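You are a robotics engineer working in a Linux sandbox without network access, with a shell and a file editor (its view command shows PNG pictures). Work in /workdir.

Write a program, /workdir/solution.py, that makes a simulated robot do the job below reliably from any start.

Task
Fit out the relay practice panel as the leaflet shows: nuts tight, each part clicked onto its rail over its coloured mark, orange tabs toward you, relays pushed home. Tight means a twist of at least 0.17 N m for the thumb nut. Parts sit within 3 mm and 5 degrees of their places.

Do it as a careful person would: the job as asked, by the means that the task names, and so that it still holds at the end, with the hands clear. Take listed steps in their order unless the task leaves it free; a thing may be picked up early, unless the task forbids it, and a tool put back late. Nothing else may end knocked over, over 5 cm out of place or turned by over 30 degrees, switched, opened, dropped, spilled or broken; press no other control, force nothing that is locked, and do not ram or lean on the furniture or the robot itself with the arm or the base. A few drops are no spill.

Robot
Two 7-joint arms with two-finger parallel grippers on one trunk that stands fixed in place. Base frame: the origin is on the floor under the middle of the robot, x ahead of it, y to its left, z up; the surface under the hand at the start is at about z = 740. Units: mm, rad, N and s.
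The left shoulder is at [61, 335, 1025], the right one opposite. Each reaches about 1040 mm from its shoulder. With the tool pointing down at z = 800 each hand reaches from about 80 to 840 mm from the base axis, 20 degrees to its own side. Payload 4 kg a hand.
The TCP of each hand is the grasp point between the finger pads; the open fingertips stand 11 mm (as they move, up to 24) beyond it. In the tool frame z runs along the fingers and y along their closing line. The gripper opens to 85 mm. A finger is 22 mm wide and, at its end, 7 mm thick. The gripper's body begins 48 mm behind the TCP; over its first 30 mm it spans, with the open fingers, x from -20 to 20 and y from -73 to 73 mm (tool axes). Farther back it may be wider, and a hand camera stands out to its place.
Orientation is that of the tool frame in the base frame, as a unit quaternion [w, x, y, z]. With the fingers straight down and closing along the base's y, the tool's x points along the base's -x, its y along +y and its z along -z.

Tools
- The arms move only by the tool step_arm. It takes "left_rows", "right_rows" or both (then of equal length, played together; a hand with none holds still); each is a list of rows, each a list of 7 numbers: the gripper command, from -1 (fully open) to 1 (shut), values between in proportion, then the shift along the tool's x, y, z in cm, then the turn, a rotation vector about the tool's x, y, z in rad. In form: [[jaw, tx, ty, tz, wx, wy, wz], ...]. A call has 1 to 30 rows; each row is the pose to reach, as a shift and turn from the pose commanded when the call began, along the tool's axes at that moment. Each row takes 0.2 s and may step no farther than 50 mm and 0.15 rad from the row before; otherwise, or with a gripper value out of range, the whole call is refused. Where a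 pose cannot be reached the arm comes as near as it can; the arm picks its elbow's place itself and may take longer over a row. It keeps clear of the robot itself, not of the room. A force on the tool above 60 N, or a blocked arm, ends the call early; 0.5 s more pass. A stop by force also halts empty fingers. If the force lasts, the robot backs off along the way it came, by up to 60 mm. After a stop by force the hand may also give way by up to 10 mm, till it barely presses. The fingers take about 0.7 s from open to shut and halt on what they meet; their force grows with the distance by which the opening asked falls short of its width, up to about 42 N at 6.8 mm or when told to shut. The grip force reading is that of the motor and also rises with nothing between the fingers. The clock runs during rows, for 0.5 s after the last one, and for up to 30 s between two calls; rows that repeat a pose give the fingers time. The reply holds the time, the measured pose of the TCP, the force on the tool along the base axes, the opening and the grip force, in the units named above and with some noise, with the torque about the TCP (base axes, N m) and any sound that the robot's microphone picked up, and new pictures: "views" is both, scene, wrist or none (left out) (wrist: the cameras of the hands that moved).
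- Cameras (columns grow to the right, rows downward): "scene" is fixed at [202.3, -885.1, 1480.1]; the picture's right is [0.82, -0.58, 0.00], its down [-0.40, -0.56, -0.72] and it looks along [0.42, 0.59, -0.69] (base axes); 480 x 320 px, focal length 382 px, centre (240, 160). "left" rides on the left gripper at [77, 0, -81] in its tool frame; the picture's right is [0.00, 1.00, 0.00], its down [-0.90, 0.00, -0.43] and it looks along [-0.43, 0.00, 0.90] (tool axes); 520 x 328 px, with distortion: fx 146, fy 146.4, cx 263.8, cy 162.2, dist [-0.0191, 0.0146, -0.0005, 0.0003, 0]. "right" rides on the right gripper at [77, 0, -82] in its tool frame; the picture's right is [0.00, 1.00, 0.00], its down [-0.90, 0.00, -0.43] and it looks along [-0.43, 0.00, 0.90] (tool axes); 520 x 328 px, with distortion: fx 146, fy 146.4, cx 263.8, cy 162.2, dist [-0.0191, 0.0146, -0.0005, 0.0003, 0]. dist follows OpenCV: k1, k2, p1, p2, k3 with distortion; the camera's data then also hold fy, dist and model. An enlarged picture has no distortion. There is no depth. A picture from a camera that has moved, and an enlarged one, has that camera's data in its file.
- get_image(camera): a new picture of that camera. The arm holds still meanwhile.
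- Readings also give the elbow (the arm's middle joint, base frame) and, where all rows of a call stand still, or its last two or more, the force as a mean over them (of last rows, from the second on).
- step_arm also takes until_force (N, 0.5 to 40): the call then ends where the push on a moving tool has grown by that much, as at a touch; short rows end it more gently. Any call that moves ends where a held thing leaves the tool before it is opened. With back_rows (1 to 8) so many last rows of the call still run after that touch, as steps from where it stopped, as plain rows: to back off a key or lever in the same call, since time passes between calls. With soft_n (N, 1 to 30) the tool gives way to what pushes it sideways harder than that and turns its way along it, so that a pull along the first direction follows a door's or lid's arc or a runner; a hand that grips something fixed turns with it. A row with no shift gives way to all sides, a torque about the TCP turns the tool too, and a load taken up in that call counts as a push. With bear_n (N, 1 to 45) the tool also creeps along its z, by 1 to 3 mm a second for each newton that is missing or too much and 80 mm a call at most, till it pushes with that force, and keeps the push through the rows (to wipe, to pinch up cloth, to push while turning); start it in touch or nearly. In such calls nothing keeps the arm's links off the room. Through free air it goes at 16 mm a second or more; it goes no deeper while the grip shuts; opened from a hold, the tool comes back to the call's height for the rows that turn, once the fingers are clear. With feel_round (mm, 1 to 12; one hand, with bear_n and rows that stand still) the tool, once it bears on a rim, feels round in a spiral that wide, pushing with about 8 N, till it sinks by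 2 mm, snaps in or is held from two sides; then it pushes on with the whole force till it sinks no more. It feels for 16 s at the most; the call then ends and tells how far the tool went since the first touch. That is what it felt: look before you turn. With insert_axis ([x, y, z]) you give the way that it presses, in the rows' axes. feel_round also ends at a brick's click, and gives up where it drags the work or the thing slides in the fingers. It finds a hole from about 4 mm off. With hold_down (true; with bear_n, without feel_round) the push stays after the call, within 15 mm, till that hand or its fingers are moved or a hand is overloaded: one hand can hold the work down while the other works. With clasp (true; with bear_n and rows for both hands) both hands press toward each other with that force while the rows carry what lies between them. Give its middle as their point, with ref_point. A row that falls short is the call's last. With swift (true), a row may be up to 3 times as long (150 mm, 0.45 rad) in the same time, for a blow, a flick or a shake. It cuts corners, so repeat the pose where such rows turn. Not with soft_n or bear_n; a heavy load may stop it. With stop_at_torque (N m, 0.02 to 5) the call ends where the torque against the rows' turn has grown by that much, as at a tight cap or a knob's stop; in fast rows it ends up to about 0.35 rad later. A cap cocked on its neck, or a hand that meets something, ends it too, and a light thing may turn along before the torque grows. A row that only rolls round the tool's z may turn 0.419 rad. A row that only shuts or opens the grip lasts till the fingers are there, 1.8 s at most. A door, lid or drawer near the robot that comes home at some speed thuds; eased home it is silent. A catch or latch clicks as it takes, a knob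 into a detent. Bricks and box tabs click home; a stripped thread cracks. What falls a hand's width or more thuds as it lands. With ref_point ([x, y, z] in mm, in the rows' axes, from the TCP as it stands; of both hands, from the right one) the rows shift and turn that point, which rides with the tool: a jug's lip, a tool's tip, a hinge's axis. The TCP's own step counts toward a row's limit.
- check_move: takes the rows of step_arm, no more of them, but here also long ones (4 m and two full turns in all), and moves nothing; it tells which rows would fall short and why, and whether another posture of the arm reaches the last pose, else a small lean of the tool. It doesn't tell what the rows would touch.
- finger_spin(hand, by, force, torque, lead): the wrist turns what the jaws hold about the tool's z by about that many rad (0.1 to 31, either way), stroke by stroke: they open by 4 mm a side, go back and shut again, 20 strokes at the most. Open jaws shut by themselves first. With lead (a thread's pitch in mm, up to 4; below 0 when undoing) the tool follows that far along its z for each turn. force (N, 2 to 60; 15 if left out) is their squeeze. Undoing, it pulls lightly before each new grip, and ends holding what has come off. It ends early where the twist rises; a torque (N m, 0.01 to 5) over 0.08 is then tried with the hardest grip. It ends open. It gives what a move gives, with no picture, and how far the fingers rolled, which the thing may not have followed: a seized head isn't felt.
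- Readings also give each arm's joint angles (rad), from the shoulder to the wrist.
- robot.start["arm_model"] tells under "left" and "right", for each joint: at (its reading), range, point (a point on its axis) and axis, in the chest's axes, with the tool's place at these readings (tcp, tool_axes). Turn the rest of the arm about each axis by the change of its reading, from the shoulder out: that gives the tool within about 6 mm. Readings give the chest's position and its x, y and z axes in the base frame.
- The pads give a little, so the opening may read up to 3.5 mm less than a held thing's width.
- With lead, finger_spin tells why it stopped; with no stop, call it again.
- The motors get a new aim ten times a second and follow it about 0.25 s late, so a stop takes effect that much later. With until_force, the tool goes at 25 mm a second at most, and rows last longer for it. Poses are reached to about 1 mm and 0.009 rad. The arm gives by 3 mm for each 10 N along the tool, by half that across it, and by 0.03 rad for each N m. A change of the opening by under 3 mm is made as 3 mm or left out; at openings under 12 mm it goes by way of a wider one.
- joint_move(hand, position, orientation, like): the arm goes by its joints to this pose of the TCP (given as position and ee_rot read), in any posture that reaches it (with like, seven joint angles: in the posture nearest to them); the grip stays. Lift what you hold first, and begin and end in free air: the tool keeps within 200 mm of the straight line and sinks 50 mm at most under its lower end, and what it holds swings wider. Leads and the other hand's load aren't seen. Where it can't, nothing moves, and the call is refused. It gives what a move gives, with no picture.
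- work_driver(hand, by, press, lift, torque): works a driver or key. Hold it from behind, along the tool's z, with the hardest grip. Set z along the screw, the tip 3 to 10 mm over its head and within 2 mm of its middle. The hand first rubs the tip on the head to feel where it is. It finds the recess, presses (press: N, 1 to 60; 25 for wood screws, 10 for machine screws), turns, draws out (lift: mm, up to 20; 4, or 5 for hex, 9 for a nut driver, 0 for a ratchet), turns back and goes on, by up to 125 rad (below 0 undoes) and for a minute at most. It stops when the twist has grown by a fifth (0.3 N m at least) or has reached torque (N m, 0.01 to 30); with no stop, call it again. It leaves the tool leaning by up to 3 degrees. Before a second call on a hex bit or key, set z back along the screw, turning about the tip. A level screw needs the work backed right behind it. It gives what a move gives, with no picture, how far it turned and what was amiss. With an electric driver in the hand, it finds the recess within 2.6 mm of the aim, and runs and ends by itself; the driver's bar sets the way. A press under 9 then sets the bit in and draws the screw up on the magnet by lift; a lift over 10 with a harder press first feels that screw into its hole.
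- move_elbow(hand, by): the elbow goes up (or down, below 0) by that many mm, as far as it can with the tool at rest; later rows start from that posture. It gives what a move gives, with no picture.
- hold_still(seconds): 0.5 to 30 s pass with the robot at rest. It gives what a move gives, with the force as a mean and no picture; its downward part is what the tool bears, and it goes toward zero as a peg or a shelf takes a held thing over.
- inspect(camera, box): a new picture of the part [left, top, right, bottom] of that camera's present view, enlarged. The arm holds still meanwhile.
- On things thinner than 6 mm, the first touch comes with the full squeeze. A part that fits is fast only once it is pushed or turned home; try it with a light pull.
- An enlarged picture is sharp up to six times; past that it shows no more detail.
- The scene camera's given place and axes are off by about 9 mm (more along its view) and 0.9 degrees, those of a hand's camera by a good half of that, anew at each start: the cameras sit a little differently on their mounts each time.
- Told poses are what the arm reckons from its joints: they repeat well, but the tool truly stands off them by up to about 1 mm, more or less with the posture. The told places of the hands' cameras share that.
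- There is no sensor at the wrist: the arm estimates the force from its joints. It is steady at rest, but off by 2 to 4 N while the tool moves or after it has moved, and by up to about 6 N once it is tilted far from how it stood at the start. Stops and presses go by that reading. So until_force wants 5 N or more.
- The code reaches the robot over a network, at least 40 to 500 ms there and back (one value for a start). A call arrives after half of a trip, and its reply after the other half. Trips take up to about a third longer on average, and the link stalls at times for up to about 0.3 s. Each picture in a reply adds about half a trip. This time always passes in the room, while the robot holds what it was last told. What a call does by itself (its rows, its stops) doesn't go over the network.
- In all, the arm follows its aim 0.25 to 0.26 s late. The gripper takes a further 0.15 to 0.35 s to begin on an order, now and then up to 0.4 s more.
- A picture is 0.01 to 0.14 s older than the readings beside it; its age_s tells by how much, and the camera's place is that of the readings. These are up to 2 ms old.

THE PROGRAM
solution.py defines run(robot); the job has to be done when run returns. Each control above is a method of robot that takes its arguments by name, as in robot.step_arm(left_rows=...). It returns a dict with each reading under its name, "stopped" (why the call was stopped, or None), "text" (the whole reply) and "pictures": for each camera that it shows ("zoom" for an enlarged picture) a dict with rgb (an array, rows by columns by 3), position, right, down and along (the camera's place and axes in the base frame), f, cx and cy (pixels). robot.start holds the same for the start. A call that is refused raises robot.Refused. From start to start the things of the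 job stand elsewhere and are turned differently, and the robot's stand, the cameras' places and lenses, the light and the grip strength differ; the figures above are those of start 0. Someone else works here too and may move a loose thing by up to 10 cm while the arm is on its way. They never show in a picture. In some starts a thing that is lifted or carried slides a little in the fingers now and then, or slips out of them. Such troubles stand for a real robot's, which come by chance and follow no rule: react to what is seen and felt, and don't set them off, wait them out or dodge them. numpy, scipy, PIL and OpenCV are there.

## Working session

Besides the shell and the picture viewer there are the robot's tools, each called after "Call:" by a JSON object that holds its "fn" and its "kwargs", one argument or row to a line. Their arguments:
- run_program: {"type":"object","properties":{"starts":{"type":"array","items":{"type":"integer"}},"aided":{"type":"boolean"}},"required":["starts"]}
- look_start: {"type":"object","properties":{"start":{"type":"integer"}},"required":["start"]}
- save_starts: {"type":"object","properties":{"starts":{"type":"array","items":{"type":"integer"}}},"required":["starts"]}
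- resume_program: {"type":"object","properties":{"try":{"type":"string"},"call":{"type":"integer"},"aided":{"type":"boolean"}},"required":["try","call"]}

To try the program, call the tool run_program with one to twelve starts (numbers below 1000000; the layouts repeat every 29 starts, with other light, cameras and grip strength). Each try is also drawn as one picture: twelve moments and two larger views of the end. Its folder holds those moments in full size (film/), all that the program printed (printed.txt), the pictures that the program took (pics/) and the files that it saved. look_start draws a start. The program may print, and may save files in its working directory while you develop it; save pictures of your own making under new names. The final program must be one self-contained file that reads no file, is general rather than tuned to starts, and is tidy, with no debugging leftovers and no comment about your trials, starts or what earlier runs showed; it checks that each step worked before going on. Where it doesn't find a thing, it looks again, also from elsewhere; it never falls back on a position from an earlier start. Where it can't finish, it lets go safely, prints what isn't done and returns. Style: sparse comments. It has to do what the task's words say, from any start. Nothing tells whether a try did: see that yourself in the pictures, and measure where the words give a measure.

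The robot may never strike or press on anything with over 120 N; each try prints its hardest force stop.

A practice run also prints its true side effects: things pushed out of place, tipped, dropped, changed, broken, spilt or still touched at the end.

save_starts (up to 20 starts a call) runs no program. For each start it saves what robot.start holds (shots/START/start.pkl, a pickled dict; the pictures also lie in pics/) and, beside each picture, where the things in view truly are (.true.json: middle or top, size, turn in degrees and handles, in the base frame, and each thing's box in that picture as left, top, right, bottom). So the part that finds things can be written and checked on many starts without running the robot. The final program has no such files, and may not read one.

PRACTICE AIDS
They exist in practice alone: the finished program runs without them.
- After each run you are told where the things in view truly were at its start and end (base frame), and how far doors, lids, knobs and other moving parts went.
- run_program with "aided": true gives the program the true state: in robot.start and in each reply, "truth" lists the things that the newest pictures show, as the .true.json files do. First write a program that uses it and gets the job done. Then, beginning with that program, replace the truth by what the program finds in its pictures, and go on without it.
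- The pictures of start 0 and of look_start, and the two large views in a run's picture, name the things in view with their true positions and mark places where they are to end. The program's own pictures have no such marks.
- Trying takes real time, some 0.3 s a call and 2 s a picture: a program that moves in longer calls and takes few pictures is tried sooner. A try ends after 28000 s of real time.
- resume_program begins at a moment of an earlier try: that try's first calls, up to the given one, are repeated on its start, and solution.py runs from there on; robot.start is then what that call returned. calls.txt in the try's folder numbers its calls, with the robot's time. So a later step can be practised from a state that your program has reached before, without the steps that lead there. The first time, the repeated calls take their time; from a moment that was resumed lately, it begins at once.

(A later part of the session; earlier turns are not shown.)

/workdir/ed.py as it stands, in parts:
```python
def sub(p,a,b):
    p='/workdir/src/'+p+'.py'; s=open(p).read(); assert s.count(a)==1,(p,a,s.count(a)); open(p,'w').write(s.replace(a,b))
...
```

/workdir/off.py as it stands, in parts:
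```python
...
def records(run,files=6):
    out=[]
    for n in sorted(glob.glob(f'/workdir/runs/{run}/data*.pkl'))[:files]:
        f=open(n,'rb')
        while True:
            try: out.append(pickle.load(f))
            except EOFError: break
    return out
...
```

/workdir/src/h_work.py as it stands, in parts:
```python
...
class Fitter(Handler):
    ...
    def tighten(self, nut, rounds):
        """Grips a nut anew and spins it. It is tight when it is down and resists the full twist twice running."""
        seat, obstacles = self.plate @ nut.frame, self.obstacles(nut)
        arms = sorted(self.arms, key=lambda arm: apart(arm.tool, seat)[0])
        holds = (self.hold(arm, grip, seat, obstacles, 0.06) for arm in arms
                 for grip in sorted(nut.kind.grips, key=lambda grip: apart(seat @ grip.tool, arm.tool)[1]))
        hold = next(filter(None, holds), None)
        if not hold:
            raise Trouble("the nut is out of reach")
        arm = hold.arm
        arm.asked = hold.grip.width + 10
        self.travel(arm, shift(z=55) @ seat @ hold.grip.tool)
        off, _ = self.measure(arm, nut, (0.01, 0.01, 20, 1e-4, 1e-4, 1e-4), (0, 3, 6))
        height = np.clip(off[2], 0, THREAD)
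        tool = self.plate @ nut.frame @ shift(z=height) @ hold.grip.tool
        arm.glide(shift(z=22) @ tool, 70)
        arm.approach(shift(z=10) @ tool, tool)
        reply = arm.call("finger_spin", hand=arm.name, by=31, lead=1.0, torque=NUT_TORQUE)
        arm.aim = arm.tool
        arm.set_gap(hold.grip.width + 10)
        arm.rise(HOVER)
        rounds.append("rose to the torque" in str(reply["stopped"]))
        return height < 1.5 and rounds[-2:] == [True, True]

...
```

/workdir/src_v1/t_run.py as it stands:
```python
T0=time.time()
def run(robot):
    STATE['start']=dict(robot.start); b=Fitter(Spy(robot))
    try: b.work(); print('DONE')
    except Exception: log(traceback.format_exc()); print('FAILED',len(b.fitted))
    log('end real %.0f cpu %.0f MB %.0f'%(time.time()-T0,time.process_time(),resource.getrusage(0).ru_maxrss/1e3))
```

```bash
cd /workdir && cat src/t_log.py src/t_run.py src/t_drop.py mk.sh tr.sh lg.sh
```

```text
import pickle,time,builtins,traceback,resource
np.set_printoptions(precision=1,suppress=True,linewidth=200)
cv2.setNumThreads(1)
DEG=np.array([1,1,1,57.3,57.3,57.3])
NAME={k:n for n,k in KINDS.items()}; NAME[CHANNEL_KIND]='channel'
LOG=open('log.txt','w',buffering=1); STATE=dict(clock=0,calls=0,truth=None,pic=0)
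def log(*a): builtins.print('%4d %5.0f'%(STATE['calls'],STATE['clock']),*[('%.2f'%x if isinstance(x,(float,np.floating)) else x) for x in a],file=LOG)
SHAPES={id(v):n for n,v in list(globals().items()) if isinstance(v,Shape)}
def dump(v): return dict(png=cv2.imencode('.png',v.rgb)[1],f=v.f,c=v.centre,camera=v.camera,tool=v.tool,wood=v.wood,gap=v.gap,truth=v.truth,n=v.n,blockers=[(SHAPES[id(s)],f) for s,f in v.blockers[2:] if id(s) in SHAPES])
def save(tag,**d):
    b=pickle.dumps((tag,d)); STATE['bytes']=STATE.get('bytes',0)+len(b); open('data%02d.pkl'%(STATE['bytes']//25e6),'ab').write(b)
class Spy:
    def __init__(s,r): s.r=r; s.start=r.start; s.Refused=r.Refused
    def __getattr__(s,n):
        def f(**k):
            STATE['calls']+=1
            r=getattr(s.r,n)(**k); STATE['clock']=r.get('clock',STATE['clock']); STATE['reply']=r
            if n=='inspect': STATE['truth']=r.get('truth')
            extra=[l for l in r['text'].split('\n') if 'heard' in l or 'out of reach' in l]
            if r['stopped'] and 'as much as was asked' not in r['stopped'] or extra: log('     >',n,r['stopped'],extra)
            return r
        return f
def spy(owner,name):
    def deco(g):
        f=owner[name] if isinstance(owner,dict) else getattr(owner,name)
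        h=lambda *a,**k: g(f,*a,**k)
        owner.__setitem__(name,h) if isinstance(owner,dict) else setattr(owner,name,h)
    return deco
@spy(Arm,'look')
def _(f,a,*r,**k):
    v=f(a,*r,**k); v.gap=a.gap; v.truth=STATE['truth']; v.n=STATE['calls']; return v
@spy(Trouble,'__init__')
def _(f,s,*a): log('TROUBLE',*a,'@',' '.join(x.name for x in traceback.extract_stack()[:-2] if x.name not in('_','<lambda>'))[-70:]); f(s,*a)
@spy(globals(),'solve_mount')
def _(f,s): r=f(s); log('mount',r[0][:3,3],r[1][:3,3],np.degrees(heading(r[1])),r[2]); return r
@spy(globals(),'identify')
def _(f,kinds,place,views,*a,**k):
    t=time.process_time(); th=f(kinds,place,views,*a,**k)
    log('identify',np.array(place[:2]),len(kinds),'->',*([NAME[th.kind],th.likeness,th.middle,th.votes] if th else [None]),'%.1fs'%(time.process_time()-t))
    if len(views)==2: save('identify',place=place,views=[dump(v) for v in views],name=th and NAME[th.kind],frame=th and th.frame)
    return th
@spy(Bench,'take_stock')
def _(f,b,views,*a):
    save('stock',views=[dump(v) for v in views]); f(b,views,*a); log('stock: missing',[NAME[k] for k in b.missing()])
@spy(Bench,'sweep')
def _(f,b,*a):
    r=f(b,*a); save('sweep',views=[dump(v) for v in sum(r.values(),[])]); return r
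@spy(globals(),'search_plate')
def _(f,s,v,*a):
    r=f(s,v,*a); save('search_plate',views=[dump(v)]); log('search_plate',r[0][:3,3],np.degrees(heading(r[0])),r[1]); return r
def gs(g): return 'y%s z%s w%.0f'%(g.tool[:3,1].round().astype(int),g.tool[:3,2],g.width)
def snap(b): save('bench',plate=b.plate,top=b.top,fixtures=[(SHAPES[id(s)],f) for s,f in b.fixtures],loose=[(NAME[t.kind],t.frame,t.votes,t.likeness) for t in b.loose],fitted=[(NAME[t.kind],t.frame) for t in b.fitted],arms=[(a.mount_error,a.wood) for a in b.arms],start=STATE.pop('start',None),calls=STATE['calls'])
@spy(Fitter,'fit_part')
def _(f,b,st): log('=====',st.name,'real %.0f cpu %.0f'%(time.time()-T0,time.process_time())); snap(b); return f(b,st)
@spy(Fitter,'turn_to_face')
def _(f,b): log('===== turn'); snap(b); return f(b)
@spy(Fitter,'pick')
def _(f,b,t,h): log('pick',NAME[t.kind],t.middle,h.arm.name,gs(h.grip),'cost',h.cost,'room',h.room); return f(b,t,h)
@spy(Fitter,'take')
def _(f,b,a,t,g):
    e=offset(t.frame@g.tool,a.tool)*DEG
    try: return f(b,a,t,g)
    finally: log('  take',e,'gap',a.gap,'F',a.force)
@spy(Fitter,'hand_over')
def _(f,b,a,h): log('hand_over',h.frame[:3,3],gs(h.grip),h.cost); return f(b,a,h)
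@spy(Fitter,'set_aside')
def _(f,b,a,*w): a.load and log('set_aside'); return f(b,a,*w)
@spy(Fitter,'seat')
def _(f,b,a,s):
    log('seat',a.name,gs(a.grip)); STATE['seat']=(b,s)
    try: return f(b,a,s)
    finally: STATE['seat']=None
@spy(Fitter,'press_on_top')
def _(f,*a): log('PRESS ON TOP'); return f(*a)
@spy(Fitter,'check_load')
def _(f,*a):
    x=f(*a)
    if not x: log('  SHIFTED',a[1].load.in_doubt)
    return x
def where(a):
    b,s=STATE['seat']; p=inv(b.plate)@a.held; return np.r_[(p-s)[:3,3],rotvec(p[:3,:3]@s[:3,:3].T)]*DEG
@spy(Arm,'feel')
def _(f,a,*r,**k):
    x=f(a,*r,**k)
    if STATE.get('seat') and a.load and (x or where(a)[2]<8): log('  touch' if x else '  no touch',where(a),'F',a.force)
    elif x: log('  touch',offset(r[0],a.tool)*DEG,a.force)
    return x
@spy(Fitter,'push_home')
def _(f,b,a,*u):
    STATE['trace']=tr=[]; x=f(b,a,*u); STATE['trace']=None; log('  push',x,' '.join('%.1f:%.0f'%(w[2],F[2]) for w,F in tr),'side',tr[-2][1][:2] if len(tr)>1 else '',where(a)); return x
@spy(Arm,'call')
def _(f,a,c,**k):
    r=f(a,c,**k)
    if STATE.get('trace') is not None: STATE['trace'].append((where(a),a.force))
    if c=='finger_spin': log('  spin',r.get('fingers rolled'),r.get('strokes'),a.gap,a.force,r.get(a.name+'_torque'))
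    return r
@spy(globals(),'fit_in_hand')
def _(f,s,g,v):
    x,sc=f(s,g,v); log('  held',np.r_[v.tool[:3,:3].T@(apply(x,s.middle)-apply(g,s.middle)),v.tool[:3,:3].T@rotvec(x[:3,:3]@g[:3,:3].T)]*DEG,sc); save('held',shape=SHAPES[id(s)],guess=g,frame=x,views=[dump(v)]); return x,sc
@spy(Thing,'orient')
def _(f,t,vs):
    was=t.votes.any(); x=f(t,vs)
    if x and was: log('  GUISE CHANGED',t.votes)
    return x
@spy(globals(),'track_plate')
def _(f,s,v,g):
    x=f(s,v,g)
    if x is None or apart(g,x)[0]>2: log('  plate',None if x is None else offset(g,x)*DEG); save('plate',guess=g,frame=x,views=[dump(v)])
    return x
@spy(Fitter,'measure')
def _(f,b,a,t,*r):
    e,sc=f(b,a,t,*r); log('  SEATED',e*DEG,sc); return e,sc
@spy(Planner,'stroke')
def _(f,b,p): x=f(b,p); log('stroke',x[0].name,x[1][:2,3],len(x[2]),len(p),p[-1][:2,3],np.degrees(heading(p[-1]))); return x
@spy(globals(),'find_tumbled')
def _(f,kind,place,views,known,*a):
    t=time.process_time(); th=f(kind,place,views,known,*a)
    log('tumbled',NAME[kind],np.array(place),'->',*([th.likeness,th.middle,th.frame[2,:3],th.votes] if th else [None]),'%.1fs'%(time.process_time()-t))
    save('tumbled',place=place,views=[dump(v) for v in views],name=NAME[kind],frame=th and th.frame,known=[(SHAPES[id(s)],x) for s,x in known],patch=a[0] if a else None)
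    return th
@spy(globals(),'changed_patches')
def _(f,a,b,s,z):
    r=f(a,b,s,z); log('changes',[len(p) for p in r]); save('changes',views=[dump(a),dump(b)],shape=SHAPES[id(s)],frame=z); return r
@spy(Fitter,'recover')
def _(f,b):
    import sys
    e=sys.exc_info()[1]
    if e is not None and not isinstance(e,Trouble): log('TROUBLE Traceback',traceback.format_exc())
    return f(b)
final_run=run; T0=time.time()
def run(robot):
    STATE['start']=dict(robot.start)
    try: final_run(Spy(robot))
    except Exception: log(traceback.format_exc()); print('CRASHED')
    log('end real %.0f cpu %.0f MB %.0f'%(time.time()-T0,time.process_time(),resource.getrusage(0).ru_maxrss/1e3))


DROP=dict(n=0,searches=0); rng=np.random.default_rng(int(time.time()*1000)%100000)
@spy(Fitter,'tighten')
def _(f,b,nut,r): nut.frame=nut.frame@shift(z=THREAD); return True
class GiveUp(Exception): pass
@spy(Fitter,'search')
def _(f,b,p):
    DROP['searches']+=1
    if DROP['searches']>4: raise GiveUp()
    f(b,p)
    if b.missing(): DROP['searches']+=2
@spy(Fitter,'seat')
def _(f,b,a,s):
    if DROP['n']:
        DROP['n']-=1
        b.travel(a,a.eased(shift(*rng.uniform(-45,45,2),HOVER)@b.plate@s@a.grip.tool))
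        b.last_place=a.held[:3,3]; log('DROP',NAME[a.load.kind],b.last_place)
        a.set_gap(a.gap+20); a.load=None; a.rest(1); return False
    return f(b,a,s)
@spy(Fitter,'fit_part')
def _(f,b,st):
    DROP.update(n=int(rng.random()<(.5 if st.kind.shape in(RAIL,NUT) else .8)),searches=0)
    try: return f(b,st)
    except (GiveUp,Trouble) as e:
        log('GIVE UP',st.name,e); b.recover(); b.clear_hands()
        if st.kind.shape is RAIL: raise Trouble('rail')
        if not b.missing()[st.kind]: b.loose.remove(min((t for t in b.loose if t.kind is st.kind),key=lambda t:apart(t.frame,b.plate)[0]))
        DROP.setdefault('lost',collections.Counter()).update(b.missing())
@spy(Fitter,'missing')
def _(f,b): return f(b)-DROP.get('lost',collections.Counter())
#!/bin/bash
cd /workdir; cat src/[a-h]_*.py "$@" > solution.py; python3 -m py_compile solution.py
#!/bin/bash
for d in "$@"; do echo "== $d $(tail -1 $d/log.txt)"; awk '/=====/{part=$4" "$5} /TROUBLE|push False|SHIFTED|GUISE|PRESS ON TOP|set_aside|stock: missing \[.+\]|Traceback/{print part": "$0}' $d/log.txt | sed 's/ real//; s/@.*persist/@/; s/  */ /g' | cut -c1-${W:-170} | head -${N:-14}; done
#!/bin/bash
awk -v a=$2 -v b=$3 '$1>=a && $1<=b' runs/$1/log.txt | sed 's/@.*persist/@/; s/  */ /g; s/\[ /[/g; s/ \]/]/g' | cut -c1-${W:-190}
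```

```bash
cd /workdir && sed -n 255,285p runs/024_start34/calls.txt | cut -c1-220; ./lg.sh 024_start34 235 350 | grep -E "spin|SEATED|=====" 
```

```text
255 487.5 s step_arm
256 487.7 s inspect
257 488.2 s inspect
258 489.8 s step_arm
259 491.3 s step_arm
260 492.7 s step_arm
261 558.2 s finger_spin
262 560.0 s step_arm
263 561.9 s step_arm
264 563.4 s step_arm
265 563.7 s inspect
266 564.3 s inspect
267 565.8 s step_arm
268 567.4 s step_arm
269 568.8 s step_arm
270 596.5 s finger_spin
271 598.2 s step_arm
272 600.2 s step_arm
273 601.5 s step_arm
274 601.8 s inspect
275 602.3 s inspect
276 603.8 s step_arm
277 605.2 s step_arm
278 606.6 s step_arm
279 618.7 s finger_spin
280 619.9 s step_arm
281 621.9 s step_arm
282 623.5 s step_arm
283 623.8 s inspect
284 628.6 s step_arm
285 628.9 s inspect
 244 401 SEATED [-0.1 -0.2 5.8 0. 0. 0.2] 0.78
 247 404 SEATED [-0. 0. 6.3 0. -0. -0.] 0.79
 251 473 spin 16.58 6 34.50 [0.9 -1.9 0.] [0.19, 0.04, -0.16]
 257 488 SEATED [-0. 0. 3.9 0. -0. 0.] 0.57
 261 558 spin 17.98 6 35.10 [-0.6 -1.2 -0.5] [-0.01, -0.14, 0.05]
 266 563 SEATED [0. 0. 1.3 0. -0. -0.] 0.61
 270 596 > finger_spin the twist at the wrist rose to the torque asked for []
 270 596 spin 3.14 3 35.10 [0. -0.7 -1.2] [-0.05, 0.03, 0.06]
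 275 602 SEATED [-0. -0. 0.8 -0. 0. -0.] 0.51
 279 619 > finger_spin the twist at the wrist rose to the torque asked for []
 279 619 spin 0.02 2 34.50 [-0.7 -1.2 -0.6] [-0.02, -0.09, -0.27]
 281 622 ===== thumb nut real 1186 cpu 79
 308 664 SEATED [0. -0.3 5.8 -0. 0. -0.8] 0.53
 311 666 SEATED [0. -0. 6.5 -0. -0. 0.] 0.57
 315 736 spin 17.98 6 35.10 [-0.3 -1.8 0.3] [0.26, -0.03, 0.08]
 320 741 SEATED [0. -0. 3.6 -0. -0. 0.] 0.64
 324 818 spin 16.41 6 35.10 [-1. -0.7 -0.7] [0.04, -0.15, -0.13]
 330 833 SEATED [0. -0. 1.2 -0. -0. 0.] 0.56
 334 857 > finger_spin the twist at the wrist rose to the torque asked for []
 334 857 spin 3.68 3 35.10 [0. -0.7 -1.2] [0.08, -0.1, -0.09]
 339 862 SEATED [-0. 0. 0.6 0. -0. 0.] 0.59
 343 882 > finger_spin the twist at the wrist rose to the torque asked for []
 343 882 spin 0.96 2 35.10 [-0.3 -1.7 -0.2] [0.03, -0.06, -0.19]
 345 885 ===== thumb nut real 1721 cpu 83
```

```bash
cd /workdir && ./lg.sh 024_start34 200 250 | grep -E "seat|pick"; cat > /workdir/src/t_torque.py <<'EOF'
import numpy as np
def run(robot):
    s=robot.start
    hand=min(('left','right'),key=lambda h:s[h+'_position'][2])
    p=np.array(s[hand+'_position'])
    def nut():
        r=robot.get_image(camera=hand)
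        t=[x for x in r['truth'] if 'nut' in str(x)[:60]]
        def pos(x): return np.array(x.get('middle') or x.get('top'))
        x=min(t,key=lambda x:np.linalg.norm(pos(x)[:2]-p[:2]))
        return x
    print(hand,nut())
    for tq in (0.05,0.1,0.15,0.2,0.3,0.3,0.45,0.7):
        r=robot.finger_spin(hand=hand,by=31 if tq<.06 else 6,lead=1.0,torque=tq)
        print(tq,r['stopped'],r.get('fingers rolled'),r.get('strokes'),r[hand+'_torque'],r[hand+'_position'])
        print('   ',nut())
    print(r['text'])
EOF
cp src/t_torque.py solution.py
```

```text
 207 346 pick thumb nut [521.6 507.1 749.] left y[1 0 0] z[0. 0. -1.] w23 cost 1.60 room 30.00
 218 370 seat left y[1 0 0] z[0. 0. -1.] w23
```

Call:
{"fn": "resume_program", "kwargs": {
  "try": "024_start34",
  "call": 269,
  "aided": true
}}

```text
start 34: the program crashed; ended at 569 s after 1 calls; force stops 0; side effects: none; picture: runs/025_start34/film.png
truly, at the start (base frame, mm): perforated plate middle [478.0, -25.0, 760.0], turned -89.0 degrees; mounting rail middle [478.0, 178.0, 760.0], turned -12.0 degrees; mounting rail middle [493.0, 247.0, 760.0], turned -12.0 degrees; thumb nut middle [691.0, 303.0, 749.0], turned 153.0 degrees; thumb nut middle [462.0, 454.0, 749.0], turned -170.0 degrees; thumb nut middle [522.0, 508.0, 749.0], turned -77.0 degrees; thumb nut middle [314.0, 219.0, 749.0], turned 24.0 degrees; wide black relay base middle [323.0, -107.0, 754.0], turned 162.0 degrees; narrow black relay base middle [307.0, 77.0, 751.0], turned -32.0 degrees; grey relay base middle [322.0, -384.0, 754.0], turned -3.0 degrees; blue relay base middle [343.0, -504.0, 751.0], turned 164.0 degrees; circuit breaker middle [593.0, 378.0, 778.0], turned -104.0 degrees; earth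 bar middle [357.0, 499.0, 748.0], turned 94.0 degrees; grey terminal block middle [572.0, -323.0, 746.0], turned 49.0 degrees; blue terminal block middle [400.0, -397.0, 746.0], turned 24.0 degrees; red terminal block middle [368.0, -204.0, 746.0], turned -167.0 degrees
truly, at the end (base frame, mm): perforated plate middle [477.0, -25.0, 760.0], turned -89.0 degrees; mounting rail middle [430.0, -26.0, 767.0], turned 91.0 degrees; mounting rail middle [524.0, -25.0, 767.0], turned 91.0 degrees; thumb nut middle [691.0, 303.0, 749.0], turned 153.0 degrees; thumb nut middle [462.0, 454.0, 749.0], turned -170.0 degrees; thumb nut middle [522.0, 84.0, 774.0], turned -31.0 degrees; thumb nut middle [314.0, 219.0, 749.0], turned 24.0 degrees; wide black relay base middle [323.0, -107.0, 754.0], turned 162.0 degrees; narrow black relay base middle [307.0, 77.0, 751.0], turned -32.0 degrees; grey relay base middle [322.0, -384.0, 754.0], turned -3.0 degrees; blue relay base middle [343.0, -504.0, 751.0], turned 164.0 degrees; circuit breaker middle [593.0, 378.0, 778.0], turned -104.0 degrees; grey terminal block middle [572.0, -323.0, 746.0], turned 49.0 degrees; blue terminal block middle [400.0, -397.0, 746.0], turned 24.0 degrees; red terminal block middle [368.0, -204.0, 746.0], turned -167.0 degrees; grey terminal block middle [399.0, -311.0, 746.0], turned -31.0 degrees
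Traceback (most recent call last):
  File "solution.py", line 12, in run
    print(hand,nut())
               ~~~^^
  File "solution.py", line 10, in nut
    x=min(t,key=lambda x:np.linalg.norm(pos(x)[:2]-p[:2]))
  File "solution.py", line 10, in <lambda>
    x=min(t,key=lambda x:np.linalg.norm(pos(x)[:2]-p[:2]))
                                        ~~~~~~^^^^
IndexError: too many indices for array: array is 0-dimensional, but 1 were indexed
```

```bash
cd /workdir && ls shots | head -3; f=$(ls shots/*/pics/*.true.json shots/*/*.true.json 2>/dev/null| head -1); head -c 900 $f; python3 - <<'EOF'
import pickle,glob
from off import *
for tag,d in records('runs/022_start1') if False else []: pass
EOF
grep -n "truth" src/t_base.py src/dev.py | head
```

```text
0
1
10
{"time_s": 0.0, "things": [{"name": "perforated plate", "centre": [524.0, -74.0, 760.0], "size": [250.0, 200.0, 40.0], "yaw": 12.0, "tilt": 0, "foot_top_z": [740.0, 780.0], "box": [120, 49, 249, 179]}, {"name": "mounting rail", "centre": [597.0, 98.0, 760.0], "size": [236.0, 35.0, 8.0], "yaw": -2.0, "tilt": 0, "foot_top_z": [756.0, 763.0], "box": [258, 104, 277, 195]}, {"name": "mounting rail", "centre": [600.0, 167.0, 760.0], "size": [236.0, 35.0, 8.0], "yaw": -2.0, "tilt": 0, "foot_top_z": [756.0, 763.0], "box": [283, 106, 309, 196]}, {"name": "thumb nut", "centre": [516.0, 390.0, 749.0], "size": [24.0, 24.0, 18.0], "yaw": 127.0, "tilt": 0, "foot_top_z": [740.0, 758.0], "box": [385, 116, 400, 127]}, {"name": "thumb nut", "centre": [548.0, 307.0, 749.0], "size": [24.0, 24.0, 18.0], "yaw": 28.0, "tilt": 0, "foot_top_z": [740.0, 758.0], "box": [348, 130, 359, 140]}, {"name": "thumb nut", src/t_base.py:39:    extra={k:v for k,v in r.items() if not k.startswith(('left_','right_','chest','left joints','right joints','stopped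 in')) and k not in('text','pictures','truth','clock') and v is not None}
```

```bash
cd /workdir && sed -i "s/np.array(x.get('middle') or x.get('top'))/np.array(x['centre'])/; s/        return x$/        return x['centre'],x['yaw']/" src/t_torque.py && cp src/t_torque.py solution.py && cat solution.py
```

```text
import numpy as np
def run(robot):
    s=robot.start
    hand=min(('left','right'),key=lambda h:s[h+'_position'][2])
    p=np.array(s[hand+'_position'])
    def nut():
        r=robot.get_image(camera=hand)
        t=[x for x in r['truth'] if 'nut' in str(x)[:60]]
        def pos(x): return np.array(x['centre'])
        x=min(t,key=lambda x:np.linalg.norm(pos(x)[:2]-p[:2]))
        return x['centre'],x['yaw']
    print(hand,nut())
    for tq in (0.05,0.1,0.15,0.2,0.3,0.3,0.45,0.7):
        r=robot.finger_spin(hand=hand,by=31 if tq<.06 else 6,lead=1.0,torque=tq)
        print(tq,r['stopped'],r.get('fingers rolled'),r.get('strokes'),r[hand+'_torque'],r[hand+'_position'])
        print('   ',nut())
    print(r['text'])
```

Call:
{"fn": "resume_program", "kwargs": {
  "try": "024_start34",
  "call": 269,
  "aided": true
}}

```text
start 34: the program ran to its end; ended at 712 s after 17 calls; force stops 0; side effects: none; picture: runs/026_start34/film.png
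truly, at the start (base frame, mm): perforated plate middle [478.0, -25.0, 760.0], turned -89.0 degrees; mounting rail middle [478.0, 178.0, 760.0], turned -12.0 degrees; mounting rail middle [493.0, 247.0, 760.0], turned -12.0 degrees; thumb nut middle [691.0, 303.0, 749.0], turned 153.0 degrees; thumb nut middle [462.0, 454.0, 749.0], turned -170.0 degrees; thumb nut middle [522.0, 508.0, 749.0], turned -77.0 degrees; thumb nut middle [314.0, 219.0, 749.0], turned 24.0 degrees; wide black relay base middle [323.0, -107.0, 754.0], turned 162.0 degrees; narrow black relay base middle [307.0, 77.0, 751.0], turned -32.0 degrees; grey relay base middle [322.0, -384.0, 754.0], turned -3.0 degrees; blue relay base middle [343.0, -504.0, 751.0], turned 164.0 degrees; circuit breaker middle [593.0, 378.0, 778.0], turned -104.0 degrees; earth bar middle [357.0, 499.0, 748.0], turned 94.0 degrees; grey terminal block middle [572.0, -323.0, 746.0], turned 49.0 degrees; blue terminal block middle [400.0, -397.0, 746.0], turned 24.0 degrees; red terminal block middle [368.0, -204.0, 746.0], turned -167.0 degrees
truly, at the end (base frame, mm): perforated plate middle [440.0, -3.0, 760.0], turned -113.0 degrees; mounting rail middle [397.0, 14.0, 767.0], turned 67.0 degrees; mounting rail middle [484.0, -22.0, 767.0], turned 67.0 degrees; thumb nut middle [691.0, 303.0, 749.0], turned 153.0 degrees; thumb nut middle [462.0, 454.0, 749.0], turned -170.0 degrees; thumb nut middle [525.0, 78.0, 773.0], turned 107.0 degrees; thumb nut middle [314.0, 219.0, 749.0], turned 24.0 degrees; wide black relay base middle [288.0, -95.0, 754.0], turned -167.0 degrees; narrow black relay base middle [307.0, 77.0, 751.0], turned -32.0 degrees; grey relay base middle [322.0, -384.0, 754.0], turned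 -3.0 degrees; blue relay base middle [343.0, -504.0, 751.0], turned 164.0 degrees; circuit breaker middle [593.0, 378.0, 778.0], turned -104.0 degrees; earth bar middle [357.0, 499.0, 748.0], turned 94.0 degrees; grey terminal block middle [572.0, -323.0, 746.0], turned 49.0 degrees; blue terminal block middle [400.0, -397.0, 746.0], turned 24.0 degrees; red terminal block middle [368.0, -204.0, 746.0], turned -167.0 degrees
left ([522.0, 84.0, 774.0], -31.0)
0.05 the twist at the wrist rose to the torque asked for 2.897 3 [-0.01, 0.01, -0.11] [521.1, 83.3, 798.7]
    ([521.0, 83.0, 773.0], 166.0)
0.1 the twist at the wrist rose to the torque asked for 0.035 2 [0.09, -0.28, -0.2] [520.7, 82.5, 799.2]
    ([521.0, 83.0, 773.0], 167.0)
0.15 the twist at the wrist rose to the torque asked for 0.209 2 [0.22, -0.08, 0.06] [520.6, 82.6, 799.2]
    ([521.0, 83.0, 773.0], 159.0)
0.2 the twist at the wrist rose to the torque asked for 0.035 2 [0.09, -0.03, -0.08] [520.5, 82.9, 799.3]
    ([521.0, 83.0, 773.0], 152.0)
0.3 the twist at the wrist rose to the torque asked for 0.017 2 [0.1, 0.19, 0.02] [520.3, 82.8, 799.6]
    ([521.0, 84.0, 773.0], 147.0)
0.3 the twist at the wrist rose to the torque asked for 0.035 2 [0.3, -0.07, 0.05] [520.3, 83.1, 799.6]
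    ([521.0, 84.0, 773.0], 144.0)
0.45 the twist at the wrist rose to the torque asked for 0.035 2 [0.21, -0.01, -0.11] [520.8, 83.4, 799.6]
    ([522.0, 84.0, 773.0], 137.0)
0.7 None 6.004 3 [-0.2, -0.24, -0.18] [527.6, 81.4, 799.3]
    ([525.0, 78.0, 773.0], 107.0)
clock: 711.5
left_position: [527.6, 81.4, 799.3]
left_ee_rot: [-0.004, -0.353, 0.936, 0.0]
left_wrist_force: [-0.6, -0.6, -0.4]
left_mean force: [-0.43, -1.38, -0.66]
left_torque: [-0.2, -0.24, -0.18]
left_finger_gap: 34.5
left_grip_force: 0.1
left_joint angles: [0.159, 0.88, -0.576, 1.506, 0.545, 0.923, 1.518]
left_elbow: [379.2, 285.1, 1296.1]
right_position: [400.3, -450.2, 1030.0]
right_ee_rot: [-0.001, 0.681, 0.733, 0.0]
right_wrist_force: [-0.7, -0.1, 1.0]
right_mean force: [-0.72, -0.14, 0.91]
right_torque: [0.11, -0.11, 0.01]
right_finger_gap: 85.2
right_grip_force: 0.0
right_joint angles: [-0.826, 0.194, -0.578, 1.731, 0.112, 1.251, 1.864]
right_elbow: [108.1, -392.1, 1437.9]
chest position: [-0.1, 0.0, 1024.8]
chest axes: [[1.0, 0.0, 0.0], [0.0, 1.0, 0.0], [0.0, 0.0, 1.0]]
fingers rolled: 6.004
strokes: 3
```

```bash
cd /workdir && python3 - <<'EOF'
from ed import *
sub('src/h_work.py','return height < 1.5 and rounds[-2:] == [True, True]','return height < 1.5 and rounds[-2:] == [True, True] and abs(reply["fingers rolled"]) < 0.6')
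EOF
./mk.sh src/t_log.py src/t_run.py && grep -n "fingers rolled" solution.py; df -h /workdir | tail -1; free -m
```

```text
2250:    if c=='finger_spin': log('  spin',r.get('fingers rolled'),r.get('strokes'),a.gap,a.force,r.get(a.name+'_torque'))
/dev/vda        252G  3.4G   78G   5% /
               total        used        free      shared  buff/cache   available
Mem:            3984         287        3732          13         178        3696
Swap:              0           0           0Traceback (most recent call last):
  File "<stdin>", line 2, in <module>
  File "/workdir/ed.py", line 2, in sub
    p='/workdir/src/'+p+'.py'; s=open(p).read(); assert s.count(a)==1,(p,a,s.count(a)); open(p,'w').write(s.replace(a,b))
                                 ~~~~^^^
FileNotFoundError: [Errno 2] No such file or directory: '/workdir/src/src/h_work.py.py'
```

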